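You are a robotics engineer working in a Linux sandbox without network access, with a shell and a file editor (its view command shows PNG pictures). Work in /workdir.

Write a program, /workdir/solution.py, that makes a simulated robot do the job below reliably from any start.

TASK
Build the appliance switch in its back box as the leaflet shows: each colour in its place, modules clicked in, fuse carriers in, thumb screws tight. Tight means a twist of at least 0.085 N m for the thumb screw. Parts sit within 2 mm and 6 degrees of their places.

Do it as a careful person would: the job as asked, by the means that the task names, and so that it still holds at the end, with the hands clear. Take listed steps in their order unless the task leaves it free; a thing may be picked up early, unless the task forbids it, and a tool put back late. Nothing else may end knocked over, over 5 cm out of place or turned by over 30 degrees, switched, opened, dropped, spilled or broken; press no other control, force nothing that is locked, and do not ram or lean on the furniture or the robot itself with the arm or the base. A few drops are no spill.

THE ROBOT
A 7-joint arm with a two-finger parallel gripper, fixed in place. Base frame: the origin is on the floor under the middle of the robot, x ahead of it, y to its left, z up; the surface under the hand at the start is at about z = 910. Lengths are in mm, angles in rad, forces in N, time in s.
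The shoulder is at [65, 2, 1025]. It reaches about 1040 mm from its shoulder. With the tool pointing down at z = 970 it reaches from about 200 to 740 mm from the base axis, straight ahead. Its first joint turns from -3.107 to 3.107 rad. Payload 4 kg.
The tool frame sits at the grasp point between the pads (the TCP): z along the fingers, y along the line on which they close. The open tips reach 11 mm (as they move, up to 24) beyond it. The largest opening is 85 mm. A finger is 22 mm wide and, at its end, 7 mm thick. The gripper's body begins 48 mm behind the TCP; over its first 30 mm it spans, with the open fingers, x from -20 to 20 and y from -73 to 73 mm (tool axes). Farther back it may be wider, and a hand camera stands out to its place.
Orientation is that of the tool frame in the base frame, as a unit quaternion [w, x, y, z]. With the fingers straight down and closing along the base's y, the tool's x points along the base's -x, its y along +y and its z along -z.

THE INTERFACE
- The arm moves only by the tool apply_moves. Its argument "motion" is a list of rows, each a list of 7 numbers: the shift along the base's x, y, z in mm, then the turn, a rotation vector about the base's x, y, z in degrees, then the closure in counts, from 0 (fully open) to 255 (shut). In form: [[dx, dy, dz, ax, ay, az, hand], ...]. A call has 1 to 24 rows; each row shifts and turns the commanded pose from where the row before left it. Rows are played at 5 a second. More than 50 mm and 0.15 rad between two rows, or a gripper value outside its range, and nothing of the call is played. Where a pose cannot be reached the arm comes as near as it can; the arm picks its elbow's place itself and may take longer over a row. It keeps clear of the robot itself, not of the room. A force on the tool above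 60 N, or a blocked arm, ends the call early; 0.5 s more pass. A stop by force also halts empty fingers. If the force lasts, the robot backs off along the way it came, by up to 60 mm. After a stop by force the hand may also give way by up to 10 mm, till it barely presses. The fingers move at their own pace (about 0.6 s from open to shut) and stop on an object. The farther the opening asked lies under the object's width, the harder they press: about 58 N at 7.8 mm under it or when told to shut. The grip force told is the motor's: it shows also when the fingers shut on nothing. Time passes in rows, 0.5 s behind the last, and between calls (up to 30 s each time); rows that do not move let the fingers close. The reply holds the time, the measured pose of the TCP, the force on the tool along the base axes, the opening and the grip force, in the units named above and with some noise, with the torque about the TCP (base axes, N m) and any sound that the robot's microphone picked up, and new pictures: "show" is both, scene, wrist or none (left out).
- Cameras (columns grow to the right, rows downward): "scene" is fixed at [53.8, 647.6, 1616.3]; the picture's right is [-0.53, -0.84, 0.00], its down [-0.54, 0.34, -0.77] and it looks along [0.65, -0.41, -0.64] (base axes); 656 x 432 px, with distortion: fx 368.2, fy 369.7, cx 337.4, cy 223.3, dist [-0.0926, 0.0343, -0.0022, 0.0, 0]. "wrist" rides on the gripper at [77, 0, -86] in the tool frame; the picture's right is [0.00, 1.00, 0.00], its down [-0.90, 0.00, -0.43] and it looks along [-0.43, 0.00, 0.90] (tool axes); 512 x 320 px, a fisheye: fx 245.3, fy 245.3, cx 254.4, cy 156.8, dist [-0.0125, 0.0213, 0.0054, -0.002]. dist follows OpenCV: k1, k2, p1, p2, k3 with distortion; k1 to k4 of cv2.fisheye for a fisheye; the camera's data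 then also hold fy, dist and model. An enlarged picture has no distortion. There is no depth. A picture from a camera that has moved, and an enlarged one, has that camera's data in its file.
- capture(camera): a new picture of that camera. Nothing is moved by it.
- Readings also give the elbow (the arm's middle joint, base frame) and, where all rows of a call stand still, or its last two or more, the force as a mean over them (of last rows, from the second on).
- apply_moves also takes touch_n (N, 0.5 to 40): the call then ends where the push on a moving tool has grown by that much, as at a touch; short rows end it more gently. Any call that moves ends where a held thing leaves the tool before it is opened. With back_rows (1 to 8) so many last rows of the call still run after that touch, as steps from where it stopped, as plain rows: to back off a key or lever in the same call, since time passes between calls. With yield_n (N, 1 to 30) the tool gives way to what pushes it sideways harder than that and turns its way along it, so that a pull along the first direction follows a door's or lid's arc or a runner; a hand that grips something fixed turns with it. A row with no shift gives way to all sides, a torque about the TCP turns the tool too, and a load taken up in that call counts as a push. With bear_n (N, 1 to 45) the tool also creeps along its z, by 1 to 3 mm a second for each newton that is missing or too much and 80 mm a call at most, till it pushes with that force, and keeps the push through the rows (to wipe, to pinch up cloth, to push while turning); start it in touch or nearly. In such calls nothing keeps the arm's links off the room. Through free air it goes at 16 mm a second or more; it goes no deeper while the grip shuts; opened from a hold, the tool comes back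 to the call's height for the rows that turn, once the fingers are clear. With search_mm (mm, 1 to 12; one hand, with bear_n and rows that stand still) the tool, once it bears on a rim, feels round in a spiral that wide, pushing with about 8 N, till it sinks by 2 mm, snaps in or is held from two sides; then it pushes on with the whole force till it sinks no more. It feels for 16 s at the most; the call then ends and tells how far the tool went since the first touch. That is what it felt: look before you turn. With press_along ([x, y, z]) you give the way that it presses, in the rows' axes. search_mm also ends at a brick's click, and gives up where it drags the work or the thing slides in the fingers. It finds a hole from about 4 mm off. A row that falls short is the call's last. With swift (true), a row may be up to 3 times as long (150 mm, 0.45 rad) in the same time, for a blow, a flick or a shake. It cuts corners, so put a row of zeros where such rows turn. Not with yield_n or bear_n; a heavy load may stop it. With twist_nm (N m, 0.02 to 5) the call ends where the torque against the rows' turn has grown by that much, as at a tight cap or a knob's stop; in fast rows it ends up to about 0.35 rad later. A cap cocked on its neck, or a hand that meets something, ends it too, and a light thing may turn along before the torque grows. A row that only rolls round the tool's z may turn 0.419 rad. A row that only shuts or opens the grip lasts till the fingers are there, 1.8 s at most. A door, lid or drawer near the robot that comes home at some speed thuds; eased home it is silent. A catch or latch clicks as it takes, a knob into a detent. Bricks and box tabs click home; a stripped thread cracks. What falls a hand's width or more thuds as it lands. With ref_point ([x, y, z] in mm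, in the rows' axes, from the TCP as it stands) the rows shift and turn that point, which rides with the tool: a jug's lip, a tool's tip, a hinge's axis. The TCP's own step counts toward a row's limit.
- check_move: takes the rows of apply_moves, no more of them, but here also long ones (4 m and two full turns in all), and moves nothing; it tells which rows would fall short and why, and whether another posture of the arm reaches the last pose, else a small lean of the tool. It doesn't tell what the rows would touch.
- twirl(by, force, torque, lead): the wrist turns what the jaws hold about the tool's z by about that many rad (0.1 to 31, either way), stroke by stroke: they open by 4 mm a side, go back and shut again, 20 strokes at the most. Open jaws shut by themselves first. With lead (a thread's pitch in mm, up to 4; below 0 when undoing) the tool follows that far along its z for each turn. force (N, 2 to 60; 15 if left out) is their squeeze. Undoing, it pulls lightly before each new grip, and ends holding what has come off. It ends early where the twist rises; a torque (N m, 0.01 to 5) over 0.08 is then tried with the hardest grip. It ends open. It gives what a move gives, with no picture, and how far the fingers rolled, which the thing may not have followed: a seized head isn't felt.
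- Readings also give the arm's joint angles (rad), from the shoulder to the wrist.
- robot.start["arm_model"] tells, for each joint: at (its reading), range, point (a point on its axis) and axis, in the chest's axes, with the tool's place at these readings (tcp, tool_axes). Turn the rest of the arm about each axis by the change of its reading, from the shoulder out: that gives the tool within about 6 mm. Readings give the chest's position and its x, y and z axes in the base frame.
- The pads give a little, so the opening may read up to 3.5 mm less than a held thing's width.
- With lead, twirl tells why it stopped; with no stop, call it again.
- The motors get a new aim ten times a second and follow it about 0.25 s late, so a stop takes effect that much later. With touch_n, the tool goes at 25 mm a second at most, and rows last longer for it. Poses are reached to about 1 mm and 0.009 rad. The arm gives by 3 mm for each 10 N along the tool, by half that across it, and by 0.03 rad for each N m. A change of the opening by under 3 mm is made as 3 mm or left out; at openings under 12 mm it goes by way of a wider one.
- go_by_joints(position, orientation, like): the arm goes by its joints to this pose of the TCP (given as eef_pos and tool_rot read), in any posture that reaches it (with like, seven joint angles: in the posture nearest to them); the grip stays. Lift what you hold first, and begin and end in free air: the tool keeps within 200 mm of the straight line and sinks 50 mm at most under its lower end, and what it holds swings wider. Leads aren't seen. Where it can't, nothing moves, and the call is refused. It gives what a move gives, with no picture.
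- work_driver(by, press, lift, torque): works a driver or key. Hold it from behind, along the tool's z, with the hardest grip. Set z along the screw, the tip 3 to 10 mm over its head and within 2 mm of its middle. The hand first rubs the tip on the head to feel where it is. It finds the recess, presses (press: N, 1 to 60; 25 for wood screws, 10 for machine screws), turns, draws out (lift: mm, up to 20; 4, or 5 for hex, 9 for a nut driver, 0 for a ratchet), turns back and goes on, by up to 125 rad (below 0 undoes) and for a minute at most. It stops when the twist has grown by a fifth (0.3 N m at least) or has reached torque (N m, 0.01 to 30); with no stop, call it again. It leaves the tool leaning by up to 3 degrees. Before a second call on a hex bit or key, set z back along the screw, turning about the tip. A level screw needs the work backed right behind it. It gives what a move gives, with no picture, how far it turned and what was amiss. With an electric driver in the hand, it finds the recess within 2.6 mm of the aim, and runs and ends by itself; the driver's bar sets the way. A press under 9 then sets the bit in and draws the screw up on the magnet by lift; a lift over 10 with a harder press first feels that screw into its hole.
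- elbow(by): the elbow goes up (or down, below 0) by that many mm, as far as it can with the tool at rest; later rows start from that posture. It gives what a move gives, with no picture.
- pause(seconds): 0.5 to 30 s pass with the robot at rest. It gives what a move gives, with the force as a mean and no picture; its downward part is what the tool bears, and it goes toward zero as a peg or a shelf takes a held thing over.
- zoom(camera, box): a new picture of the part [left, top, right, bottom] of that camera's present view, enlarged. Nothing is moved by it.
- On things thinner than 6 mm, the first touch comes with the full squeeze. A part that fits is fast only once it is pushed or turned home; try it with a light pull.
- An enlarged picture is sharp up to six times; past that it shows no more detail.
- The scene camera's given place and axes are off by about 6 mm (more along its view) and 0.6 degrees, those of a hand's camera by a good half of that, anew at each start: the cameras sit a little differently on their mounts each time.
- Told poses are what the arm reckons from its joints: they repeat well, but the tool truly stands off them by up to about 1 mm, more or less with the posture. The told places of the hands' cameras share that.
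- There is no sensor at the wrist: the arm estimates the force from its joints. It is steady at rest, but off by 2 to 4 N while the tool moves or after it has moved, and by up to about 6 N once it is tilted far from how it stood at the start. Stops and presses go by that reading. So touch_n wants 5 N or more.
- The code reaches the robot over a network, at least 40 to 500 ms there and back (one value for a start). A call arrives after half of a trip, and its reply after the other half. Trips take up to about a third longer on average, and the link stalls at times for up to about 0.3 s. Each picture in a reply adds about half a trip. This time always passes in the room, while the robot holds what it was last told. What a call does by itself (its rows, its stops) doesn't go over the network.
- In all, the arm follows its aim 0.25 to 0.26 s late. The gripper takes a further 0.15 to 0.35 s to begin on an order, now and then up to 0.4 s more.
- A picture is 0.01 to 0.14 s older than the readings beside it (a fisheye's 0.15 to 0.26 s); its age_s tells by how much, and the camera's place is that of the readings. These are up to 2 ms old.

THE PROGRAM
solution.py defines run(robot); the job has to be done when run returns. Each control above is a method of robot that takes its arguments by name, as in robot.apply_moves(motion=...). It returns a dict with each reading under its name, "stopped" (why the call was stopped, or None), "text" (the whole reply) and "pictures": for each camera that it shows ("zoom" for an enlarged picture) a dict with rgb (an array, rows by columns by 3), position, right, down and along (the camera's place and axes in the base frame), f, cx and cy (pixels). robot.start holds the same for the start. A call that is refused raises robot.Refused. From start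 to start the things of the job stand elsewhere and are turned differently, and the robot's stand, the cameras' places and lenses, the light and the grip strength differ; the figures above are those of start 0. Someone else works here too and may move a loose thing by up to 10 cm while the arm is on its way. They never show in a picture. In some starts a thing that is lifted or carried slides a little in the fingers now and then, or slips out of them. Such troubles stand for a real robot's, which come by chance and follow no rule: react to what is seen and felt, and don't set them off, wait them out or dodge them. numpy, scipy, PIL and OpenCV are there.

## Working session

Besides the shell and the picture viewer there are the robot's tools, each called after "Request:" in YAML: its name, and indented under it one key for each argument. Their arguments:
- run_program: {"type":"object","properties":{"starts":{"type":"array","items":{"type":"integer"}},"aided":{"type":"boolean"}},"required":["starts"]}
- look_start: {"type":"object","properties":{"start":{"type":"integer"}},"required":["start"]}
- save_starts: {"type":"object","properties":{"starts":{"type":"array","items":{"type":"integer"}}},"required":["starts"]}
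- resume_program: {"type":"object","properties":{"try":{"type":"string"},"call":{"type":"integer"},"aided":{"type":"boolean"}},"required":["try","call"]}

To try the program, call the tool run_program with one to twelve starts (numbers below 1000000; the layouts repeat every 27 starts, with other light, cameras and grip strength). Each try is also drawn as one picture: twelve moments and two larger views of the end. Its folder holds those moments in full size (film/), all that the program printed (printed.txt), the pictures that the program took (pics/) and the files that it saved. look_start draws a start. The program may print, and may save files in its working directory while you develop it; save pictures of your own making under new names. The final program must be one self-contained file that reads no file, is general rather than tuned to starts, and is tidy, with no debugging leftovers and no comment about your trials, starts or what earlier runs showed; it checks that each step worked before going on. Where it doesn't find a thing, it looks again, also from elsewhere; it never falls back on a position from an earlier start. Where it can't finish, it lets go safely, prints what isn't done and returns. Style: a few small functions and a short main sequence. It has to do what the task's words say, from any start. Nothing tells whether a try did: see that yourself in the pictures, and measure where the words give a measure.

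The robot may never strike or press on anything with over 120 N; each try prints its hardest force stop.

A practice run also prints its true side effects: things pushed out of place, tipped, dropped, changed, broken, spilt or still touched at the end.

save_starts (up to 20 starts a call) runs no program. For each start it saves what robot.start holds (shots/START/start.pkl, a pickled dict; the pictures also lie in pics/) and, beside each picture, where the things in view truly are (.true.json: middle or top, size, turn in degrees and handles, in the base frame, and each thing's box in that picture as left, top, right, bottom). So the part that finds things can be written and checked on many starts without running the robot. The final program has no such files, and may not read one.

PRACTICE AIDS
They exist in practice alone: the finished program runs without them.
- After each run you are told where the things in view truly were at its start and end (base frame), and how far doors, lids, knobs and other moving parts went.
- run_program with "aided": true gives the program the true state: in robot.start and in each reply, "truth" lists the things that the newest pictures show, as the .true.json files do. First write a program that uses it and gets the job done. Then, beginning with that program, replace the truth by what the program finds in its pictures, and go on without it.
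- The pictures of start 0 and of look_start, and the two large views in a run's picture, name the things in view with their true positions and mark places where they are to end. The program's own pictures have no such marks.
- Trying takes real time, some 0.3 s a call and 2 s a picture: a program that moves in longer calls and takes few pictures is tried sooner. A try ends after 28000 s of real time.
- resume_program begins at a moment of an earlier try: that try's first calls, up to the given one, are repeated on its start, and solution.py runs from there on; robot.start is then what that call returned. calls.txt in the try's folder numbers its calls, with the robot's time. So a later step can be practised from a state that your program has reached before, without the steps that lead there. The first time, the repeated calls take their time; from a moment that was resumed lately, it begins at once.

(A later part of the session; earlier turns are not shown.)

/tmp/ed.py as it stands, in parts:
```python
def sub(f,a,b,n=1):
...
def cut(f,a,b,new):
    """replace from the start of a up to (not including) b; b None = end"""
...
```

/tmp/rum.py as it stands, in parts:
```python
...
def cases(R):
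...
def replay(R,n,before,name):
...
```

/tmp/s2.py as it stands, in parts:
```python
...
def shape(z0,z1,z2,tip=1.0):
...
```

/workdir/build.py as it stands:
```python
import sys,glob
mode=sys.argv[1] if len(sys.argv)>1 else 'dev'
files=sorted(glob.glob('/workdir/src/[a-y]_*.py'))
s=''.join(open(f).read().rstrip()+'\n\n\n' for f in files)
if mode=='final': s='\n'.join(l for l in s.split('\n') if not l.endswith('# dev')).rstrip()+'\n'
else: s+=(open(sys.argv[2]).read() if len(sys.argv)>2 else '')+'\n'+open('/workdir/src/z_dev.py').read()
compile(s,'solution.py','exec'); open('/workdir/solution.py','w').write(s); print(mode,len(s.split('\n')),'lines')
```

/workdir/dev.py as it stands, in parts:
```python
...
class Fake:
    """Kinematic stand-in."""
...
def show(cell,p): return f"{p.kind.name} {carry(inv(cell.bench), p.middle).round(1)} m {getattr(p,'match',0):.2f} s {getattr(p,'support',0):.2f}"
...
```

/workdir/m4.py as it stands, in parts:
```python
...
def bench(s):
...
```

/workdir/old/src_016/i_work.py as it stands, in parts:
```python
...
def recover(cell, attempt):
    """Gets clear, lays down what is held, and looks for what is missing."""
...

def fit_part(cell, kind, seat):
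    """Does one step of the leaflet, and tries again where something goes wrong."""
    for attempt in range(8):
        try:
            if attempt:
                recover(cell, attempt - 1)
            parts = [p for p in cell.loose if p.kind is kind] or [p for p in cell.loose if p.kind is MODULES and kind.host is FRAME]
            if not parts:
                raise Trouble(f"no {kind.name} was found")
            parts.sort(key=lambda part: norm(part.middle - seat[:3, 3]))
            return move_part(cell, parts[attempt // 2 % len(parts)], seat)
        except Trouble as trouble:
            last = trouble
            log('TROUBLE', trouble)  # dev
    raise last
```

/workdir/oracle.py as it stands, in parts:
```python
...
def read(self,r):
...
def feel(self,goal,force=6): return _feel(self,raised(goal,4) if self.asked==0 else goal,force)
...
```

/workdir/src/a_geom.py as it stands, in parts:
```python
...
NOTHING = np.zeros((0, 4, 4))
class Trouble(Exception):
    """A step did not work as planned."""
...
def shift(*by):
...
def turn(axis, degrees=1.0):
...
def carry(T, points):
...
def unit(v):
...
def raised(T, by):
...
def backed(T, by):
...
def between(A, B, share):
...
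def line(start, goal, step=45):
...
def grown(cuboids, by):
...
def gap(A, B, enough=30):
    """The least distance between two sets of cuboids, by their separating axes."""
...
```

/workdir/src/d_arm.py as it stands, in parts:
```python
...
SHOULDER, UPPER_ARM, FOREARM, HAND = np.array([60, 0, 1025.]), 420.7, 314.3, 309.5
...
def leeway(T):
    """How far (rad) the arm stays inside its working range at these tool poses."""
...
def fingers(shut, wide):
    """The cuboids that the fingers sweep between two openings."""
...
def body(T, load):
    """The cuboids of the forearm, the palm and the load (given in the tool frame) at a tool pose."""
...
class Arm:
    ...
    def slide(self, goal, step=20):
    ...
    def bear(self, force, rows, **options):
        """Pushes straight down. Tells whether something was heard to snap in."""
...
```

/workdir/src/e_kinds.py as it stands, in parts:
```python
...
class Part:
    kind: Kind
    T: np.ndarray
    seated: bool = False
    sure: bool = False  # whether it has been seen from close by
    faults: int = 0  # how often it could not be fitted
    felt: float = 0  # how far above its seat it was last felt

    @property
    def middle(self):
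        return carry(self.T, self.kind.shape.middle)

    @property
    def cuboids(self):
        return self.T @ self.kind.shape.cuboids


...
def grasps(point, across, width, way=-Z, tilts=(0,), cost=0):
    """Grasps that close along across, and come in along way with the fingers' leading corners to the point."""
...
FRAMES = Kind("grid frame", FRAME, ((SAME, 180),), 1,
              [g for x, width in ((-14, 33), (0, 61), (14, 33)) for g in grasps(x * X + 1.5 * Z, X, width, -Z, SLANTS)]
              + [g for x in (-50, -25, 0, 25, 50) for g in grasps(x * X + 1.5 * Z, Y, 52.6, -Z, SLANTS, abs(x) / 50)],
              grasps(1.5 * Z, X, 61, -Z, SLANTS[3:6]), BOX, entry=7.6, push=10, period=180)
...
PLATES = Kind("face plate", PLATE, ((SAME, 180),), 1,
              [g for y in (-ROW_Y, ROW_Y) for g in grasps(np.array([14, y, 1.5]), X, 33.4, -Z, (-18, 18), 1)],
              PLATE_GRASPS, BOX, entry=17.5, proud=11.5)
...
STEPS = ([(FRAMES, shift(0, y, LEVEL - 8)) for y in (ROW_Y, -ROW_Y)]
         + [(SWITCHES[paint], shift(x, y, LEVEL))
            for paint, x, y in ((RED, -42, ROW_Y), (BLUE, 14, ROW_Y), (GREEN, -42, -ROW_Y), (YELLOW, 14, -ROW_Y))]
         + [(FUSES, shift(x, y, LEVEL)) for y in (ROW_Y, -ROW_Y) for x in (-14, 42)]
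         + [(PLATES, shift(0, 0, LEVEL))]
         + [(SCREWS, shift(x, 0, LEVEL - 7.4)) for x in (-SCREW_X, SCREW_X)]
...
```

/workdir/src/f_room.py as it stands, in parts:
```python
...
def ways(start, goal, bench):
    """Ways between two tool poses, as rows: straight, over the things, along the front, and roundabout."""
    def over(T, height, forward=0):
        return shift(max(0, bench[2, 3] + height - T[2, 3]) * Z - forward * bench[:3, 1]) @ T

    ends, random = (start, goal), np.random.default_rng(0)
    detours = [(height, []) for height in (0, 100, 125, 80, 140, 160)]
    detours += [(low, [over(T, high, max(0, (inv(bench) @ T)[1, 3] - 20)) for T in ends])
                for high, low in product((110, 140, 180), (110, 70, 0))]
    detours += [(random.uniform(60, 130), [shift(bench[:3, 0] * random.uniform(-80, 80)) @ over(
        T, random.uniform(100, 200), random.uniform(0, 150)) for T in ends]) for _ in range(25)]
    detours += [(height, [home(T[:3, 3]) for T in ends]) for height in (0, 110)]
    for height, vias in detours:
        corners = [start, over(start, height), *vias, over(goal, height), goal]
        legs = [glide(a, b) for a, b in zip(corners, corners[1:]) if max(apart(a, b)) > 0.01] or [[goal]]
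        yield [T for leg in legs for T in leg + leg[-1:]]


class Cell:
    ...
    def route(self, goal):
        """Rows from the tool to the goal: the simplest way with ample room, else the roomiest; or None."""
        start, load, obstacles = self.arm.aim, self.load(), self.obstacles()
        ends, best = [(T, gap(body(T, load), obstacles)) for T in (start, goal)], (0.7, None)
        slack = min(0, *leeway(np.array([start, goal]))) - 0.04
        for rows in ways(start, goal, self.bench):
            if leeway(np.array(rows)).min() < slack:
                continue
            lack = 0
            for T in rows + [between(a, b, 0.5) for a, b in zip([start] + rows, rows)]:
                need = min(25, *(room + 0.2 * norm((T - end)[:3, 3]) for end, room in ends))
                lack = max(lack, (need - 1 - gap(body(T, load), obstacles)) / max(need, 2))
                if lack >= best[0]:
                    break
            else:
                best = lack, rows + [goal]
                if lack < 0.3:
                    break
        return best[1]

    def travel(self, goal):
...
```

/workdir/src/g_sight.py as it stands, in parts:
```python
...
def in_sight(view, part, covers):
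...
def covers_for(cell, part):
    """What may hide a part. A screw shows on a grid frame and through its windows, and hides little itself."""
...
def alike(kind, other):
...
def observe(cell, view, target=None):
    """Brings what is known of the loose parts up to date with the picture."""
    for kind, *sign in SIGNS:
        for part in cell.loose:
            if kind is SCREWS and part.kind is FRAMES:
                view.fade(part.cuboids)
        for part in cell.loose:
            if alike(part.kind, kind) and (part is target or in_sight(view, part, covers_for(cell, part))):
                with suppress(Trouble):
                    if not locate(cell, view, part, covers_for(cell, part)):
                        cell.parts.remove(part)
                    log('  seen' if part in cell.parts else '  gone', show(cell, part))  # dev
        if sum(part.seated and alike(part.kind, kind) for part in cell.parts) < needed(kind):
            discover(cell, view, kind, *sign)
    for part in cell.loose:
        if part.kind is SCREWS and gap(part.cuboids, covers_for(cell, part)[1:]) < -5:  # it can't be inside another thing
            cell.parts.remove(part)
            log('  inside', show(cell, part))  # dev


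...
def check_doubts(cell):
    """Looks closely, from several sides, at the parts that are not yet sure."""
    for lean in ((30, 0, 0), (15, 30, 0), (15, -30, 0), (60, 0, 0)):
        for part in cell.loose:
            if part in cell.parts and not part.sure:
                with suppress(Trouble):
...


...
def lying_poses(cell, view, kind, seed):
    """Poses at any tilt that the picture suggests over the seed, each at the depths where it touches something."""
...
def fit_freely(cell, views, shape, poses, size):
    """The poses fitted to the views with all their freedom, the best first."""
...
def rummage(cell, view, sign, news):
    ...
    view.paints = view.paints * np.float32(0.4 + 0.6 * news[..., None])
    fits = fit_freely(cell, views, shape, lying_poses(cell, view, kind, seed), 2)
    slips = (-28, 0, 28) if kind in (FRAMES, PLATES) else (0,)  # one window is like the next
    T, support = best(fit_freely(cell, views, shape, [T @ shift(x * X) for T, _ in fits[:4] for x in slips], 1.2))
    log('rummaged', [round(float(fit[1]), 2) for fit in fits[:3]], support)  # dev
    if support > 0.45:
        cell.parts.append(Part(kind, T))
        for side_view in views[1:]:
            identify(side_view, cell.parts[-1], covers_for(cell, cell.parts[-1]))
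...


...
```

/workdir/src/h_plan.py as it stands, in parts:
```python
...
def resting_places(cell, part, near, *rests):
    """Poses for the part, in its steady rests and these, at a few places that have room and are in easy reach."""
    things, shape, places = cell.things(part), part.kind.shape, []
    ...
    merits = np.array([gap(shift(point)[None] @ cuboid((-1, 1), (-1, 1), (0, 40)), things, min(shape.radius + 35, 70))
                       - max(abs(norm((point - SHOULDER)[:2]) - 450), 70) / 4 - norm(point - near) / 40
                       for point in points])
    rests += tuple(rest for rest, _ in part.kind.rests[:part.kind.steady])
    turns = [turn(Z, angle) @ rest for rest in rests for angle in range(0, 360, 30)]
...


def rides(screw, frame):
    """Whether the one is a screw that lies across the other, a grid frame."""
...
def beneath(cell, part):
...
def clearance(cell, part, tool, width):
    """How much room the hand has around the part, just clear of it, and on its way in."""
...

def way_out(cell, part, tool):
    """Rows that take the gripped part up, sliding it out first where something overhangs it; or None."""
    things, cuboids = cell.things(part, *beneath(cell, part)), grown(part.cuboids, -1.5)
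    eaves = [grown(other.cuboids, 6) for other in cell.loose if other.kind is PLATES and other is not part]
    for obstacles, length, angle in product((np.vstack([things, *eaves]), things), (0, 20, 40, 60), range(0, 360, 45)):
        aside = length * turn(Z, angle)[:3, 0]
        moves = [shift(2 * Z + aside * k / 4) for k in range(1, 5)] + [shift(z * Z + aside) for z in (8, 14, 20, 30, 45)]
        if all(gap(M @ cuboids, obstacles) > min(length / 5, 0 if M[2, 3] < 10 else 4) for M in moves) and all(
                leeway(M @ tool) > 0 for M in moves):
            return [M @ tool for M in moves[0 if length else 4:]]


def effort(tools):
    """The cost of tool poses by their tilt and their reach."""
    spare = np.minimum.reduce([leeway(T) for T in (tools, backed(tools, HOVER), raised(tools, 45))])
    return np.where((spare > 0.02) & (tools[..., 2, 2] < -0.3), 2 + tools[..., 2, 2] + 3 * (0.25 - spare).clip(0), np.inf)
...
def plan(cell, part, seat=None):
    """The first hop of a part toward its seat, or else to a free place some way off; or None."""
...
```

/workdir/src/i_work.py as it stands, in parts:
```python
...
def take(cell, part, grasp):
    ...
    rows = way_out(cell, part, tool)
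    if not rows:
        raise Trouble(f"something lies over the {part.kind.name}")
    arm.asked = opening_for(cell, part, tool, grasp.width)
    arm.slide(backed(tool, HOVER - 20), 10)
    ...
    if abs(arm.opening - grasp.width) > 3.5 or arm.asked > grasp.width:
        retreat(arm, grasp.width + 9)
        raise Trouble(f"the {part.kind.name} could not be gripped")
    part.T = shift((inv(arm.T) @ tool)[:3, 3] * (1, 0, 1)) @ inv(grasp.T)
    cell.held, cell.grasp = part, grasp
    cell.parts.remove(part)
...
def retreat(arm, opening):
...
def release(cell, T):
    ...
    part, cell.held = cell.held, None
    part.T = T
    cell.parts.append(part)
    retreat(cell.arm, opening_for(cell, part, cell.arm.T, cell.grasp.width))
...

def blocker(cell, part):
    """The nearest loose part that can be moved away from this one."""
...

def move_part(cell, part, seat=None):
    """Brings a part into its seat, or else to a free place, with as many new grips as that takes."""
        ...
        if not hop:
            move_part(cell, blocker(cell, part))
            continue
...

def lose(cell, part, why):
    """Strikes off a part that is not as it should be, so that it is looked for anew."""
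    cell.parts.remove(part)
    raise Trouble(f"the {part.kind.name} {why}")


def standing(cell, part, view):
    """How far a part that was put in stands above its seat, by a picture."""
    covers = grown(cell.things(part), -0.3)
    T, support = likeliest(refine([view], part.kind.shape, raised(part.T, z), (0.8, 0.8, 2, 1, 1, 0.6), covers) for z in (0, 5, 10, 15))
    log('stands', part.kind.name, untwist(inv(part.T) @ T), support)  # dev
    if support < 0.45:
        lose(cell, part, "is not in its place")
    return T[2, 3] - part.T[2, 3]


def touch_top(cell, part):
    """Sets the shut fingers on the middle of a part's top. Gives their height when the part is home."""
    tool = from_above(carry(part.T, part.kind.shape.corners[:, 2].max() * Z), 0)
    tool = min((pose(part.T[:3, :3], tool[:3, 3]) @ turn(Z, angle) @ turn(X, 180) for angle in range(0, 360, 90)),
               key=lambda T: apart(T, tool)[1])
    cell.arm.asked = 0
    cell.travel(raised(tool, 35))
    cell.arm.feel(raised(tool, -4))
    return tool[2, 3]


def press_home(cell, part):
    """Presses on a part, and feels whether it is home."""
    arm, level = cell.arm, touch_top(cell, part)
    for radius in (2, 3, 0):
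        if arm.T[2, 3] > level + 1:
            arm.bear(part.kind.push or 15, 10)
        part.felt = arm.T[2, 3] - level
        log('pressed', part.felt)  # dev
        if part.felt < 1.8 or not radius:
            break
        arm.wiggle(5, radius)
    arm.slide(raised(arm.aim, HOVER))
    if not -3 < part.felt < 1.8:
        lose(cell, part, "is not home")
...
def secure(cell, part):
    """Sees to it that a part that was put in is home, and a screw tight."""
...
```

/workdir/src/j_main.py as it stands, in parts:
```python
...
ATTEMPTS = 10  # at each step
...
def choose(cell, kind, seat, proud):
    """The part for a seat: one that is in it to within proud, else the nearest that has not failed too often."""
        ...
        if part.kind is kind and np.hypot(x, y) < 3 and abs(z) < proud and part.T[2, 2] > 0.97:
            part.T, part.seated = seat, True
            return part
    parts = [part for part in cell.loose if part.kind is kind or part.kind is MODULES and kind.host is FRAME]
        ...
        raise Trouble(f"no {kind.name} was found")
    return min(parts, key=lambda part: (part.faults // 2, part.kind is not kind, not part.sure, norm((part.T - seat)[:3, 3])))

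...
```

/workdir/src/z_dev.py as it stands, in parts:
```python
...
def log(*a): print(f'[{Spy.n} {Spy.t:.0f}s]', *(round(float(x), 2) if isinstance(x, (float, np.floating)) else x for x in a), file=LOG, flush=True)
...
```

```bash
cd /workdir && cp -r src old/src_pre022 && cat > /tmp/e10.py <<'EOF'
from ed import *
sub('g_sight', '''    fits = fit_freely(cell, views, shape, lying_poses(cell, view, kind, seed), 2)
    slips = (-28, 0, 28) if kind in (FRAMES, PLATES) else (0,)  # one window is like the next
    T, support = best(fit_freely(cell, views, shape, [T @ shift(x * X) for T, _ in fits[:4] for x in slips], 1.2))
''', '''    fits = fit_freely(cell, views, shape, lying_poses(cell, view, kind, seed), 2)
    slips = (-28, 0, 28) if kind in (FRAMES, PLATES) else (0,)  # one window is like the next
    fits = fit_freely(cell, views, shape, [T @ shift(x * X) for T, _ in fits[:6] for x in slips], 3)
    T, support = best(fit_freely(cell, views, shape, [T for T, _ in fits[:4]], 1.2))
''')
sub('g_sight', "cell.parts.append(Part(kind, T))\n", "cell.parts.append(Part(kind, T, fallen=True))\n")
sub('g_sight', "if alike(part.kind, kind) and (part is target or in_sight(view, part, covers_for(cell, part))):",
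 "if alike(part.kind, kind) and (part is target or not part.fallen and in_sight(view, part, covers_for(cell, part))):")
sub('g_sight', "if part in cell.parts and not part.sure:", "if part in cell.parts and not part.sure and not part.fallen:")
sub('e_kinds', "    faults: int = 0", "    fallen: bool = False  # whether it lies anyhow, on or against other things\n    faults: int = 0")
sub('i_work', "    part.T = T\n    cell.parts.append(part)", "    part.T, part.fallen = T, False\n    cell.parts.append(part)")
cut('h_plan', 'def way_out', 'def effort', '''def way_out(cell, part, tool):
    """Rows that take the gripped part up, sliding it out first where something overhangs it."""
    things, cuboids = cell.things(part, *beneath(cell, part)), grown(part.cuboids, -1.5)
    eaves = [grown(other.cuboids, 6) for other in cell.loose if other.kind is PLATES and other is not part]
    snug = min(0, gap(cuboids, things) - 0.1)
    for obstacles, length, angle in product((np.vstack([things, *eaves]), things), (0, 20, 40, 60), range(0, 360, 45)):
        aside = length * turn(Z, angle)[:3, 0]
        moves = [shift(2 * Z + aside * k / 4) for k in range(1, 5)] + [shift(z * Z + aside) for z in (8, 14, 20, 30, 45)]
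        if all(gap(M @ cuboids, obstacles) > (snug if M[2, 3] < 10 else min(length / 5, 4)) and leeway(M @ tool) > 0
               for M in moves) and (not length or not part.fallen):
            return [M @ tool for M in moves[0 if length else 4:]]
    return line(tool, raised(tool, 45), 8)


''')
sub('i_work', '''    if not rows:
        raise Trouble(f"something lies over the {part.kind.name}")
''', '')
sub('h_plan', '''                       - max(abs(norm((point - SHOULDER)[:2]) - 450), 70) / 4 - norm(point - near) / 40
''', '''                       - max(abs(norm((point - SHOULDER)[:2]) - 450), 70) / 4 - norm(point - near) / 40
                       - max(0, 50 - carry(inv(cell.bench), point)[1]) / 3
''')
sub('h_plan', 'at a few places that have room and are in easy reach."""', 'at a few roomy places in easy reach, well back from the edge."""')
sub('f_room', "for height in (0, 100, 125, 80, 140, 160)]", "for height in (0, 70, 85, 100, 115, 130, 145, 160)]")
cut('f_room', '        start, load, obstacles = self.arm.aim', '        return best[1]', '''        def room(T):  # a part is carried low, so that it would not fall far
            return min(gap(body(T, NOTHING), obstacles), gap(T @ load, obstacles) * (1.6 if self.held else 1))

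        start, load, obstacles = self.arm.aim, self.load(), self.obstacles()
        ends, best = [(T, room(T)) for T in (start, goal)], (0.7, None)
        slack = min(0, *leeway(np.array([start, goal]))) - 0.04
        for rows in ways(start, goal, self.bench):
            if leeway(np.array(rows)).min() < slack:
                continue
            lack = 0
            for T in rows + [between(a, b, 0.5) for a, b in zip([start] + rows, rows)]:
                need = min(25, *(there + 0.2 * norm((T - end)[:3, 3]) for end, there in ends))
                lack = max(lack, (need - 1 - room(T)) / max(need, 2))
                if lack >= best[0]:
                    break
            else:
                best = lack, rows + [goal]
                if lack < 0.3:
                    break
''')
cut('i_work', 'def blocker', 'def move_part', '''def lose(cell, part, why):
    """Strikes off a part that is not as it should be, so that it is looked for anew."""
    cell.parts.remove(part)
    raise Trouble(f"the {part.kind.name} {why}")


def nudge(cell, part):
    """Sets the shut fingers on a part, and drags it a little way toward where there is room."""
    arm, obstacles, corners = cell.arm, cell.obstacles(part), carry(part.T, part.kind.shape.corners)
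    top = corners[corners[:, 2] > corners[:, 2].max() - 3].mean(0)
    inward, turns = unit(carry(cell.bench, 100 * Y) - top), [turn(Z, angle) for angle in range(0, 360, 30)]

    def merit(tool, way):
        hand = min(gap(body(shift(k * way) @ tool, fingers(0, 0)), obstacles, 3) for k in (0, 15, 30))
        return 2 * hand + gap(shift(15 * way + 3 * Z) @ part.cuboids, obstacles, 2) + way @ inward - effort(tool)

    tools = [shift(top) @ R @ grasp.T for R in turns for grasp in grasps(0 * Z, Y, 0, -Z, (0, 35))]
    tool, way = max(product(tools, [R[:3, 0] for R in turns]), key=lambda option: merit(*option))
    log('nudge', show(cell, part), way @ cell.bench[:3, :3], merit(tool, way))  # dev
    arm.asked = 0
    cell.travel(backed(tool, 35))
    arm.feel(raised(tool, -6))
    arm.bear(5, 4)
    arm.feel(shift(30 * way) @ arm.aim, 12)
    arm.slide(backed(arm.aim, 35))
    lose(cell, part, "lay where it could not be gripped")


def make_room(cell, part, seat):
    """Moves a loose part away from one that cannot be gripped, where that helps; else nudges the part itself."""
    others = [other for other in cell.loose if other is not part and other.kind is not PLATES
              and gap(part.cuboids, other.cuboids, 90) < 90 and not rides(part, other)]
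    cleared = copy(cell)
    cleared.parts = [other for other in cell.parts if other not in others]
    if plan(cleared, part, seat):
        for other in sorted(others, key=lambda other: gap(part.cuboids, other.cuboids, 90)):
            if plan(cell, other):
                return move_part(cell, other)
    nudge(cell, part)


''')
sub('i_work', "move_part(cell, blocker(cell, part))", "make_room(cell, part, seat)")
cut('i_work', '''def lose(cell, part, why):
    """Strikes off a part that is not as it should be, so that it is looked for anew."""
    cell.parts.remove(part)
    raise Trouble(f"the {part.kind.name} {why}")


def standing''', '(cell, part, view):\n    """How far a part', 'def standing')
EOF
cat ed.py; ./rx /tmp/e10.py; grep -n "def lose\|def standing\|def nudge\|def make_room" src/i_work.py
```

```text
def sub(f,a,b,n=1):
    p='/workdir/src/'+f; s=open(p).read()
    assert s.count(a)>=1,(f,a)
    assert n!=1 or s.count(a)==1,(f,'multi',a)
    open(p,'w').write(s.replace(a,b))
def cut(f,a,b,new):
    """replace from the start of a up to (not including) b; b None = end"""
    p='/workdir/src/'+f; s=open(p).read(); i=s.index(a); j=s.index(b,i+1) if b else len(s)
    open(p,'w').write(s[:i]+new+s[j:])
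181:def lose(cell, part, why):
187:def standing(cell, part, view):Traceback (most recent call last):
  File "<string>", line 1, in <module>
    import sys; sys.argv=['']+sys.argv[1:]; exec(open('/tmp/e10.py').read())
                                            ~~~~^^^^^^^^^^^^^^^^^^^^^^^^^^^^
  File "<string>", line 2, in <module>
  File "/workdir/ed.py", line 2, in sub
    p='/workdir/src/'+f; s=open(p).read()
                           ~~~~^^^
FileNotFoundError: [Errno 2] No such file or directory: '/workdir/src/g_sight'
```

```bash
cd /workdir && sed -i "s#p='/workdir/src/'+f;#p='/workdir/src/'+f.replace('.py','')+'.py';#" ed.py && ./rx /tmp/e10.py; grep -n "def lose\|def standing\|def nudge\|def make_room" src/i_work.py; grep -h TROUBLE runs/02[1]_*/log.txt runs/019_*/log.txt | sed 's/.*TROUBLE//; s/red switch\|blue switch\|green switch\|yellow switch\|fuse module/MOD/' | cut -c1-70 | sort | uniq -c | sort -rn | head -40; grep -c "could not be gripped" runs/021*/log.txt runs/019*/log.txt | grep -v ":0"
```

```text
139:def lose(cell, part, why):
145:def nudge(cell, part):
167:def make_room(cell, part, seat):
211:def standing(cell, part, view):
     85  no MOD was found 
     39  the move was stopped: the held thing left the tool 
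     20  something lies over the MOD 
     17  no thumb screw was found 
     12  there is no way to take the thumb screw 
     10  no grid frame was found 
      9  the thumb screw is not where it was 
      9  something lies over the face plate 
      6  there is no way to take the fuse carrier 
      6  the grid frame could not be gripped 
      5  the move was stopped: stopped in row 5: the held thing left the tool;
      3  something lies over the grid frame 
      2  the thumb screw slipped out of the fingers 
      2  the move was stopped: stopped in row 7: the held thing left the tool;
      2  the grid frame is not where it was 
      2  the grid frame is not home 
      2  it is out of sight 
      1  the thumb screw does not stand in its hole 
      1  the thumb screw does not go in 
      1  the thumb screw does not get tight 
      1  the move was stopped: stopped in row 8: the held thing left the tool;
      1  the move was stopped: stopped in row 4: the held thing left the tool;
      1  the move was stopped: stopped in row 3: the held thing left the tool;
      1  the move was stopped: stopped in row 23: the held thing left the tool
      1  the move was stopped: stopped in row 17: the held thing left the tool
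      1  the move was stopped: stopped in row 15: the held thing left the tool
      1  the move was stopped: stopped in row 13: the held thing left the tool
      1  the move was stopped: stopped in row 12: the held thing left the tool
      1  the grid frame slipped out of the fingers 
      1  the MOD is not where it was 
      1  the MOD could not be gripped 
runs/021_start27/log.txt:4
runs/021_start29/log.txt:1
runs/021_start38/log.txt:1
runs/019_start2/log.txt:1
```

```bash
cd /workdir && for r in 021_start27 021_start29 021_start38 019_start2; do echo == $r; grep -v "\]    \." runs/$r/log.txt | grep -B4 -A1 "could not be gripped" | cut -c1-170 | head -28; done
```

```text
== 021_start27
[178 410s]   seen fuse carrier [-314.3   19.6   11.3] up [-0.  0.  1.] m 0.76 s 0.79 ([0.16, 0.01], 0.28) | fuse c err [ 0.5  0.4 -0.3]
[178 410s] plan grid frame [(0, 0, 3.5), (1, 0, 1.4)] 108
[180 416s]   seen grid frame [43.9 -8.3 53.3] up [ 0. -0.  1.] m -0.18 s 0.67  | grid f err [16.6 22.2 -0.3]
[182 422s] take grid frame 61 left 5.21 [-0.64 -0.55 -5.14  0.12 -0.02 -0.  ]
[184 426s] TROUBLE the grid frame could not be gripped 
[187 430s]   seen fuse carrier [-314.4   19.2   11.3] up [-0.  0.  1.] m 0.78 s 0.89 ([0.07, -0.03], 0.07) | fuse c err [ 0.1  0.5 -0.3]
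--
[193 442s]   seen fuse carrier [-314.5   19.3   11.2] up [-0.  0.  1.] m 0.75 s 0.78 ([0.16, 0.01], 0.29) | fuse c err [ 0.2  0.6 -0.4]
[193 442s] plan grid frame [(0, 0, 3.8), (1, 0, 1.4)] 132
[195 448s]   seen grid frame [43.9 -8.5 53.2] up [0. 0. 1.] m -0.18 s 0.68  | grid f err [16.4 22.3 -0.4]
[197 454s] take grid frame 61 left 5.91 [ 0.92  0.07 -5.84 -0.04 -0.02  0.03]
[199 457s] TROUBLE the grid frame could not be gripped 
[202 461s]   seen fuse carrier [-314.4   19.4   11.3] up [-0.  0.  1.] m 0.80 s 0.89 ([0.08, -0.01], 0.08) | fuse c err [ 0.4  0.5 -0.4]
--
[208 473s]   seen fuse carrier [-314.4   19.7   11.3] up [-0.  0.  1.] m 0.76 s 0.80 ([0.16, 0.01], 0.29) | fuse c err [ 0.6  0.5 -0.4]
[208 473s] plan grid frame [(0, 0, 3.6), (1, 0, 1.4)] 108
[210 479s]   seen grid frame [44.1 -8.7 53.1] up [ 0. -0.  1.] m -0.19 s 0.68  | grid f err [16.3 23.1 -0.5]
[212 485s] take grid frame 61 left 5.35 [-0.33 -0.44 -5.32  0.47 -0.11 -0.17]
[214 488s] TROUBLE the grid frame could not be gripped 
[217 494s] rummage grid frame 0.29 [51.3  34.68 37.95]
--
[249 580s]   seen grid frame [ 89.4 -41.6  53.2] up [ 0. -0.  1.] m 0.13 s 0.57  | grid f err [-16.8 -22.1  -0.4]
[249 580s]   seen thumb screw [174.8  12.2   6.8] up [ 0.  1. -0.] m 0.28 s 0.54  | thumb  err [-0.3  0.3  0.2]
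[249 580s]   seen thumb screw [229.8  64.8   6.7] up [ 0.  1. -0.] m 0.52 s 0.51  | thumb  err [ 52.2 -54.8   0.1]
[251 586s] take grid frame 61 left 0.57 [-0.01  0.07  0.56  0.07 -0.24 -0.07]
[254 590s] TROUBLE the grid frame could not be gripped 
[258 602s]   seen thumb screw [232.8  71.    6.7] up [ 0.  1. -0.] m 0.40 s 0.59  | thumb  err [ 58.4 -57.8   0.1]
== 021_start29
[106 224s]   seen fuse carrier [ 21.4 112.3  11.6] up [-0.  0.  1.] m 0.70 s 0.63 ([0.19, -0.0], 0.61) | fuse c err [ 0.4 -0.5 -0.2]
[106 224s]   seen fuse carrier [  -7.6 -116.3   11.5] up [ 0. -0.  1.] m 0.45 s 0.56 ([0.24, 0.13], 0.73) | fuse c err [-0.3  0.3 -0.3]
[106 224s]   seen grid frame [30.9 24.2 53.6] up [ 0. -0.  1.] m -0.00 s 0.65  | grid f err [13.3 24.9 -0.3]
[108 229s] take grid frame 61 left 0.54 [-0.31  0.44 -0.06  0.06  0.34  0.02]
[111 233s] TROUBLE the grid frame could not be gripped 
[115 243s]   seen fuse carrier [  -7.1 -115.8   11.6] up [ 0. -0.  1.] m 0.76 s 0.84 ([0.01, 0.01], 0.04) | fuse c err [ 0.3 -0.1 -0.3]
== 021_start38
[49 101s]   seen fuse carrier [-175.6  117.5   11.8] up [0. 0. 1.] m 0.70 s 0.81 ([0.19, -0.01], 0.46) | fuse c err [-0.2 -0.7  0.2]
[51 104s] plan grid frame [(0, 2, 1.2), (1, 2, 1.4)] 8
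[53 107s]   seen grid frame [139.3 -37.7   3.3] up [0. 0. 1.] m 0.58 s 0.87  | grid f err [ 0.6 -0.2 -0.3]
[55 113s] take grid frame 61 left 0.69 [-0.04 -0.48  0.49 -0.08  0.23  0.18]
[58 116s] TROUBLE the grid frame could not be gripped 
[59 118s] plan grid frame [(0, 2, 1.2), (1, 2, 1.4)] 8
== 019_start2
[251 536s] stands yellow switch [-1.09  1.32  1.77  0.21  0.36 -0.67] 0.7
[251 536s] plan fuse module [(0, 47, 2.7), (2, 47, 1.2), (2, 40, 1.5), (118, 40, 1.5), (118, 1, 1.2), (1, 1, 2.3)] 855
[254 545s]   seen fuse module [-92.1 116.3  11.9] up [1.  0.  0.1] m 0.65 s 0.85 (0.0, 24) | fuse m err [-0.2 -0.8 -0.4]
[256 550s] take fuse module 42 left 0.38 [ 0.2   0.12  0.3  -0.33  0.04 -0.13]
[259 554s] TROUBLE the fuse module could not be gripped 
[263 563s]   seen fuse carrier [  -7.2 -115.9   11.7] up [0. 0. 1.] m 0.76 s 0.89 ([0.03, -0.03], 0.04) | fuse c err [0.4 0.  0.3]
```

```bash
cd /workdir && cat > /tmp/e11.py <<'EOF'
from ed import *
sub('i_work', '''        retreat(arm, grasp.width + 9)
        raise''', '''        retreat(arm, grasp.width + 9)
        if part.fallen:
            nudge(cell, part)
        raise''')
sub('j_main', '''    return min(parts, key=lambda part: (part.faults // 2, part.kind is not kind, not part.sure, norm((part.T - seat)[:3, 3])))''',
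'''    return min(parts, key=lambda part: (part.faults // 2, not part.fallen, part.kind is not kind, not part.sure,
                                        norm((part.T - seat)[:3, 3])))''')
sub('j_main', '''            part.T, part.seated = seat, True
''', '''            part.T, part.seated, part.fallen = seat, True, False
''')
cut('j_main', 'def fit_part', 'def run', '''def fit_part(cell, kind, seat):
    """Does one step of the leaflet, and tries again where something goes wrong."""
    for attempt in range(ATTEMPTS):
        part = None
        try:
            if attempt:
                recover(cell, attempt)
            part = choose(cell, kind, seat, kind.entry - 1 if attempt < 5 else kind.proud + 2)
            if part.fallen and not part.sure:
                move_part(cell, part)
                check_doubts(cell)
                part = choose(cell, kind, seat, 0)
            if not part.seated:
                move_part(cell, part, seat)
            return secure(cell, part)
        except Exception as trouble:
            log('TROUBLE', trouble, '' if isinstance(trouble, Trouble) else __import__('traceback').format_exc())  # dev
            if part:
                part.faults += 1
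            if attempt == ATTEMPTS - 1:
                raise Trouble(trouble) from trouble


''')
EOF
./rx /tmp/e11.py; sed -n 135,215p src/i_work.py; (python3 oracle.py 0 1 2 3 4 5 6 & python3 oracle.py 7 8 9 10 11 12 13; wait)
```

```text
            part.seated = True
            return release(cell, seat)
        arm.slide(raised(arm.aim, 25), 10)
    raise Trouble(f"the {part.kind.name} does not go in")


def lose(cell, part, why):
    """Strikes off a part that is not as it should be, so that it is looked for anew."""
    cell.parts.remove(part)
    raise Trouble(f"the {part.kind.name} {why}")


def nudge(cell, part):
    """Sets the shut fingers on a part, and drags it a little way toward where there is room."""
    arm, obstacles, corners = cell.arm, cell.obstacles(part), carry(part.T, part.kind.shape.corners)
    top = corners[corners[:, 2] > corners[:, 2].max() - 3].mean(0)
    inward, turns = unit(carry(cell.bench, 100 * Y) - top), [turn(Z, angle) for angle in range(0, 360, 30)]

    def merit(tool, way):
        hand = min(gap(body(shift(k * way) @ tool, fingers(0, 0)), obstacles, 3) for k in (0, 15, 30))
        return 2 * hand + gap(shift(15 * way + 3 * Z) @ part.cuboids, obstacles, 2) + way @ inward - effort(tool)

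    tools = [shift(top) @ R @ grasp.T for R in turns for grasp in grasps(0 * Z, Y, 0, -Z, (0, 35))]
    tool, way = max(product(tools, [R[:3, 0] for R in turns]), key=lambda option: merit(*option))
    log('nudge', show(cell, part), way @ cell.bench[:3, :3], merit(tool, way))  # dev
    arm.asked = 0
    cell.travel(backed(tool, 35))
    arm.feel(raised(tool, -6))
    arm.bear(5, 4)
    arm.feel(shift(30 * way) @ arm.aim, 12)
    arm.slide(backed(arm.aim, 35))
    lose(cell, part, "lay where it could not be gripped")


def make_room(cell, part, seat):
    """Moves a loose part away from one that cannot be gripped, where that helps; else nudges the part itself."""
    others = [other for other in cell.loose if other is not part and other.kind is not PLATES
              and gap(part.cuboids, other.cuboids, 90) < 90 and not rides(part, other)]
    cleared = copy(cell)
    cleared.parts = [other for other in cell.parts if other not in others]
    if plan(cleared, part, seat):
        for other in sorted(others, key=lambda other: gap(part.cuboids, other.cuboids, 90)):
            if plan(cell, other):
                return move_part(cell, other)
    nudge(cell, part)


def move_part(cell, part, seat=None):
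    """Brings a part into its seat, or else to a free place, with as many new grips as that takes."""
    for _ in range(9):
        hop = plan(cell, part, seat)
        if not hop:
            make_room(cell, part, seat)
            continue
        grasp, T, last = hop
        if not approach(cell, part, grasp):
            continue
        riders = [p for p in cell.loose if rides(p, part)]
        if riders:
            move_part(cell, riders[0])
            continue
        take(cell, part, grasp)
        if last and seat is not None:
            return insert(cell, raised(T, -part.kind.proud - 1))
        put_down(cell, T)
        if last:
            return
    raise Trouble(f"the {part.kind.name} does not stay as it is put")


# ---------------------------------------------------------------- securing

def from_above(point, width):
    """The upright tool pose with the finger tips at the point and the wrist nearest to the middle of its range."""
    tools = [shift(point) @ turn(Z, angle) @ grasps(0 * Z, Y, width)[0].T for angle in range(0, 360, 15)]
    return min(tools, key=lambda T: abs(joints_for(T)[6]))


def standing(cell, part, view):
    """How far a part that was put in stands above its seat, by a picture."""
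    covers = grown(cell.things(part), -0.3)
7 None hops 29 sim 700 cpu 17
0 None hops 29 sim 701 cpu 21
8 None hops 34 sim 808 cpu 17
1 None hops 32 sim 800 cpu 19
9 None hops 32 sim 767 cpu 16
2 None hops 32 sim 761 cpu 21
10 None hops 31 sim 727 cpu 20
3 None hops 35 sim 803 cpu 28
11 None hops 36 sim 791 cpu 21
4 None hops 32 sim 764 cpu 22
12 None hops 34 sim 801 cpu 27
5 None hops 32 sim 722 cpu 16
13 None hops 30 sim 724 cpu 13
6 None hops 30 sim 668 cpu 11
```

```bash
cd /workdir && (./rx /tmp/rum.py 021_27 021_28 021_29 021_30 021_31 021_32 > /tmp/r1.txt 2>&1 & ./rx /tmp/rum.py 021_33 021_34 021_35 021_36 021_37 021_38 > /tmp/r2.txt 2>&1; wait); cat /tmp/r1.txt /tmp/r2.txt | cut -c1-190
```

```text
start27:102 grid frame seed [56. 27. 30.] sup [([0.88], 0.88)] truth [-3. 32. 50.] tilt 4 grid frame err 0.7 tilt 4 cpu 39
start27:166 grid frame seed [ 30. -23.  20.] sup [([0.87], 0.87)] truth [ 66. -25.  54.] tilt 0 grid frame err 0.4 tilt 0 cpu 25
start27:329 module seed [-33.  39.  20.] sup [([0.7], 0.7)] truth [-48.  32.  60.] tilt 53 red switch err 1.0 tilt 52 cpu 16
start27:465 module seed [-34. -30.  20.] sup [([0.62], 0.62)] truth [-34. -31.  63.] tilt 84 green switch err 0.8 tilt 86 cpu 19
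start28:72 grid frame seed [112.  42.  -2.] sup [([0.85], 0.85)] truth [130.  93.  14.] tilt 12 grid frame err 127.3 tilt 0 cpu 38
start28:111 grid frame seed [ 42. -36.  20.] sup [([0.86], 0.86)] truth [  1. -30.  50.] tilt 4 grid frame err 0.5 tilt 3 cpu 42
start28:338 module seed [-60. -21.  49.] sup [([0.64], 0.64)] truth [-59. -27.  70.] tilt 0 green switch err 0.4 tilt 1 cpu 28
start29:74 grid frame seed [14. 18. 20.] sup [([0.84], 0.84)] truth [56. 11. 54.] tilt 0 grid frame err 0.8 tilt 0 cpu 32
start29:150 grid frame seed [ 37. -41.  20.] sup [([0.79], 0.79)] truth [ -1. -31.  46.] tilt 0 grid frame err 1.0 tilt 0 cpu 33
start29:198 module seed [35. 31. 20.] sup [([0.67], 0.67)] truth [22. 33. 62.] tilt 94 red switch err 0.6 tilt 95 cpu 18
start30:77 grid frame seed [19. 25. 20.] sup [([0.84], 0.84)] truth [ 25. -32.  43.] tilt 17 grid frame err 1.8 tilt 17 cpu 23
start30:122 grid frame seed [37. 49. 20.] sup [([0.76], 0.76)] truth [64. 28. 52.] tilt 0 grid frame err 1.2 tilt 0 cpu 32
start30:185 module seed [-37.  46.  20.] sup [([0.65], 0.65)] truth [-40.  28.  61.] tilt 8 red switch err 1.7 tilt 7 cpu 18
start31:348 face plate seed [21. 57. 20.] sup [([0.72], 0.71)] truth [ 0.  1. 53.] tilt 0 face plate err 0.7 tilt 0 cpu 37
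start31:368 thumb screw seed [45.  8. 57.] sup [([0.68], 0.68)] thumb screw err -1.0 tilt 89 cpu 13
start32:376 face plate seed [92. 58. 18.] sup [([0.6], 0.6)] truth [147.   2.  15.] tilt 8 face plate err 1.1 tilt 8 cpu 40
start33:79 grid frame seed [31. 13. 20.] sup [([0.81], 0.81)] truth [ 0. 31. 45.] tilt 0 grid frame err 0.7 tilt 0 cpu 29
start35:487 face plate seed [ 0. -6. 20.] sup [([0.74], 0.74)] truth [ 1.  1. 54.] tilt 0 face plate err 0.5 tilt 0 cpu 44
start35:579 thumb screw seed [-26. -24.  57.] sup [([0.75], 0.76)] thumb screw err -1.0 tilt 77 cpu 11
start35:723 fuse carrier seed [-14.  33.  51.] sup [([0.75], 0.75)] truth [-13.  34.  71.] tilt 18 fuse carrier err 1.0 tilt 18 cpu 15
start35:841 fuse carrier seed [ 29. -10.  57.] sup [([0.79], 0.79)] truth [24. -6. 70.] tilt 0 fuse carrier err 1.1 tilt 1 cpu 13
start35:891 fuse carrier seed [-22. -30.  63.] sup [([0.79], 0.79)] truth [-18. -30.  69.] tilt 63 fuse carrier err 0.4 tilt 61 cpu 13
start35:937 fuse carrier seed [-23. -41.  63.] sup [([0.76], 0.76)] truth [-25. -33.  77.] tilt 145 fuse carrier err 2.0 tilt 148 cpu 16
start36:70 grid frame seed [41. 15. 20.] sup [([0.86], 0.86)] truth [16. 32. 41.] tilt 14 grid frame err 0.9 tilt 14 cpu 34
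start36:101 grid frame seed [ 57. -36.  41.] sup [([0.84], 0.84)] truth [  1. -31.  50.] tilt 4 grid frame err 0.3 tilt 3 cpu 35
start37:65 grid frame seed [34. 12. 20.] sup [([0.82], 0.82)] truth [17. 25. 44.] tilt 16 grid frame err 0.7 tilt 16 cpu 26
start37:106 grid frame seed [-12.  40.  20.] sup [([0.79], 0.79)] truth [-39.   8.  54.] tilt 0 grid frame err 0.7 tilt 0 cpu 26
start38:82 grid frame seed [30. 35. 20.] sup [([0.87], 0.87)] truth [21. 11. 42.] tilt 15 grid frame err 0.4 tilt 15 cpu 28
start38:160 grid frame seed [ 31. -12.  20.] sup [([0.8], 0.8)] truth [  0. -32.  50.] tilt 9 grid frame err 0.4 tilt 9 cpu 36
start38:217 module seed [47. 30. 20.] sup [([0.66], 0.66)] truth [42.  8. 70.] tilt 0 red switch err 0.8 tilt 0 cpu 21
```

```bash
cd /workdir && cat > /tmp/n1.py <<'EOF'
sys.argv=['','lib']
exec(open('/tmp/rum.py').read())
import dev
for R,n0 in (('021_start31',368),('021_start35',723),('021_start32',376),('021_start35',579),('021_start35',891),('021_start35',937),('021_start27',329),('021_start27',465),('021_start30',185),('021_start36',70),('021_start29',198)):
    n,before,name=next(c for c in cases(R) if c[0]==n0)
    c,vs=replay(R,n,before,name); p=c.parts[-1]
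    kind,seat=next((k,s) for k,s in STEPS if alike(k,p.kind) and not any(q.seated and norm((q.T-c.bench@s)[:3,3])<5 for q in c.parts))
    t0=time.time(); hop=plan(c,p,c.bench@seat)
    if hop:
        tool=p.T@hop[0].T; rows=way_out(c,p,tool)
        print('   plan width',hop[0].width,'last',hop[2],'clear',round(clearance(c,p,tool,hop[0].width),1),'tilt',round(np.degrees(np.arccos(-tool[2,2]))),'out',len(rows),(rows[-1]-tool)[:3,3].round(),'sure',p.sure,round(time.time()-t0))
    else: print('   no plan',round(time.time()-t0))
    f=Fake(0); f.T=c.arm.aim=c.arm.T; c.arm.robot=f; dev.log=lambda *a:print('     ',*a)
    t0=time.time()
    try: nudge(c,p)
    except Trouble as e: print('     ',e,round(time.time()-t0))
EOF
sed -i '1i import sys' /tmp/n1.py; ./rx /tmp/n1.py 2>&1 | cut -c1-190
```

```text
start31:368 thumb screw seed [45.  8. 57.] sup [([0.68], 0.68)] thumb screw err -1.0 tilt 89 cpu 14
   plan width 37 last False clear 0.8 tilt 32 out 5 [ 0.  0. 45.] sure True 1
      nudge thumb screw [47.1 -0.7 64.3] m 0.00 s 0.00 [-0.86 -0.51  0.  ] 6.573480824947789
      the thumb screw lay where it could not be gripped 1
start35:723 fuse carrier seed [-14.  33.  51.] sup [([0.75], 0.75)] truth [-13.  34.  71.] tilt 18 fuse carrier err 1.0 tilt 18 cpu 13
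Traceback (most recent call last):
  File "<string>", line 1, in <module>
    import sys; sys.argv=['']+sys.argv[1:]; exec(open('/tmp/n1.py').read())
                                            ~~~~^^^^^^^^^^^^^^^^^^^^^^^^^^^
  File "<string>", line 8, in <module>
StopIteration
```

```bash
cd /workdir && sed -i 's/not any(q.seated and/not any(q.seated and alike(q.kind,k) and/' /tmp/n1.py; ./rx /tmp/n1.py 2>&1 | cut -c1-190 | grep -v "lay where"
```

```text
start31:368 thumb screw seed [45.  8. 57.] sup [([0.68], 0.68)] thumb screw err -1.0 tilt 89 cpu 18
   plan width 37 last False clear 0.8 tilt 32 out 5 [ 0.  0. 45.] sure True 1
      nudge thumb screw [47.1 -0.7 64.3] m 0.00 s 0.00 [-0.86 -0.51  0.  ] 6.573480824947789
start35:723 fuse carrier seed [-14.  33.  51.] sup [([0.75], 0.75)] truth [-13.  34.  71.] tilt 18 fuse carrier err 1.0 tilt 18 cpu 17
   plan width 12 last False clear 3.1 tilt 4 out 5 [ 0.  0. 45.] sure False 1
      nudge fuse carrier [-12.5  34.2  70.1] m 0.00 s 0.00 [ 0.  1. -0.] 3.1922828035060906
start32:376 face plate seed [92. 58. 18.] sup [([0.6], 0.6)] truth [147.   2.  15.] tilt 8 face plate err 1.1 tilt 8 cpu 46
   plan width 33.4 last False clear 10.1 tilt 8 out 5 [ 0.  0. 45.] sure True 0
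      nudge face plate [146.4   1.7  14.2] m 0.00 s 0.00 [ 0.49  0.87 -0.  ] 4.558543226964486
start35:579 thumb screw seed [-26. -24.  57.] sup [([0.75], 0.76)] thumb screw err -1.0 tilt 77 cpu 11
   plan width 16 last False clear 1.3 tilt 16 out 5 [ 0.  0. 45.] sure True 1
      nudge thumb screw [-16.7 -34.3  68.7] m 0.00 s 0.00 [ 0.  1. -0.] 7.839225796743689
start35:891 fuse carrier seed [-22. -30.  63.] sup [([0.79], 0.79)] truth [-18. -30.  69.] tilt 63 fuse carrier err 0.4 tilt 61 cpu 12
   plan width 24 last False clear 6.4 tilt 29 out 5 [ 0.  0. 45.] sure True 0
      nudge fuse carrier [-18.4 -30.2  68.4] m 0.00 s 0.00 [ 0.87  0.5  -0.  ] 5.088553436375426
start35:937 fuse carrier seed [-23. -41.  63.] sup [([0.76], 0.76)] truth [-25. -33.  77.] tilt 145 fuse carrier err 2.0 tilt 148 cpu 13
   plan width 24 last False clear 6.8 tilt 26 out 5 [ 0.  0. 45.] sure True 1
      nudge fuse carrier [-25.7 -33.   74.5] m 0.00 s 0.00 [ 0.  1. -0.] 5.613518162760916
start27:329 module seed [-33.  39.  20.] sup [([0.7], 0.7)] truth [-48.  32.  60.] tilt 53 red switch err 1.0 tilt 52 cpu 13
   plan width 42 last False clear 5.0 tilt 7 out 5 [ 0.  0. 45.] sure True 0
      nudge red switch [-47.3  31.5  58.9] m 0.00 s 0.00 [1. 0. 0.] -0.011404912438346182
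start27:465 module seed [-34. -30.  20.] sup [([0.62], 0.62)] truth [-34. -31.  63.] tilt 84 green switch err 0.8 tilt 86 cpu 14
   plan width 42 last False clear 4.6 tilt 41 out 5 [ 0.  0. 45.] sure True 1
      nudge green switch [-34.  -31.2  61.9] m 0.00 s 0.00 [-0.  1. -0.] 7.857064343135276
start30:185 module seed [-37.  46.  20.] sup [([0.65], 0.65)] truth [-40.  28.  61.] tilt 8 red switch err 1.7 tilt 7 cpu 15
   plan width 32 last True clear 14.2 tilt 7 out 5 [ 0.  0. 45.] sure True 0
      nudge red switch [-41.   28.2  62. ] m 0.00 s 0.00 [ 0.26  0.97 -0.  ] 1.410628256181591
start36:70 grid frame seed [41. 15. 20.] sup [([0.86], 0.86)] truth [16. 32. 41.] tilt 14 grid frame err 0.9 tilt 14 cpu 24
   plan width 61 last True clear 6.8 tilt 14 out 5 [ 0.  0. 45.] sure True 0
      nudge grid frame [15.4 32.  40.9] m 0.00 s 0.00 [-0. -1.  0.] 5.407541515286363
start29:198 module seed [35. 31. 20.] sup [([0.67], 0.67)] truth [22. 33. 62.] tilt 94 red switch err 0.6 tilt 95 cpu 14
   plan width 42 last False clear 15.2 tilt 23 out 5 [ 0.  0. 45.] sure True 1
      nudge red switch [22.  33.2 61.3] m 0.00 s 0.00 [-0.5   0.87 -0.  ] 7.342514927588061
```

```bash
cd /workdir && (echo "PLANS = [({0,1,3,5,7,9}, 10), ({10,11,12,13,14,15,16}, 17), ({11,12,13,14,15,16}, 17)]"; cat inj.py) > /tmp/extra.py; python3 build.py dev /tmp/extra.py; cp -r src old/src_022; python3 -c "import ast;ast.parse(open('solution.py').read())"
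```

```text
dev 1728 lines
```

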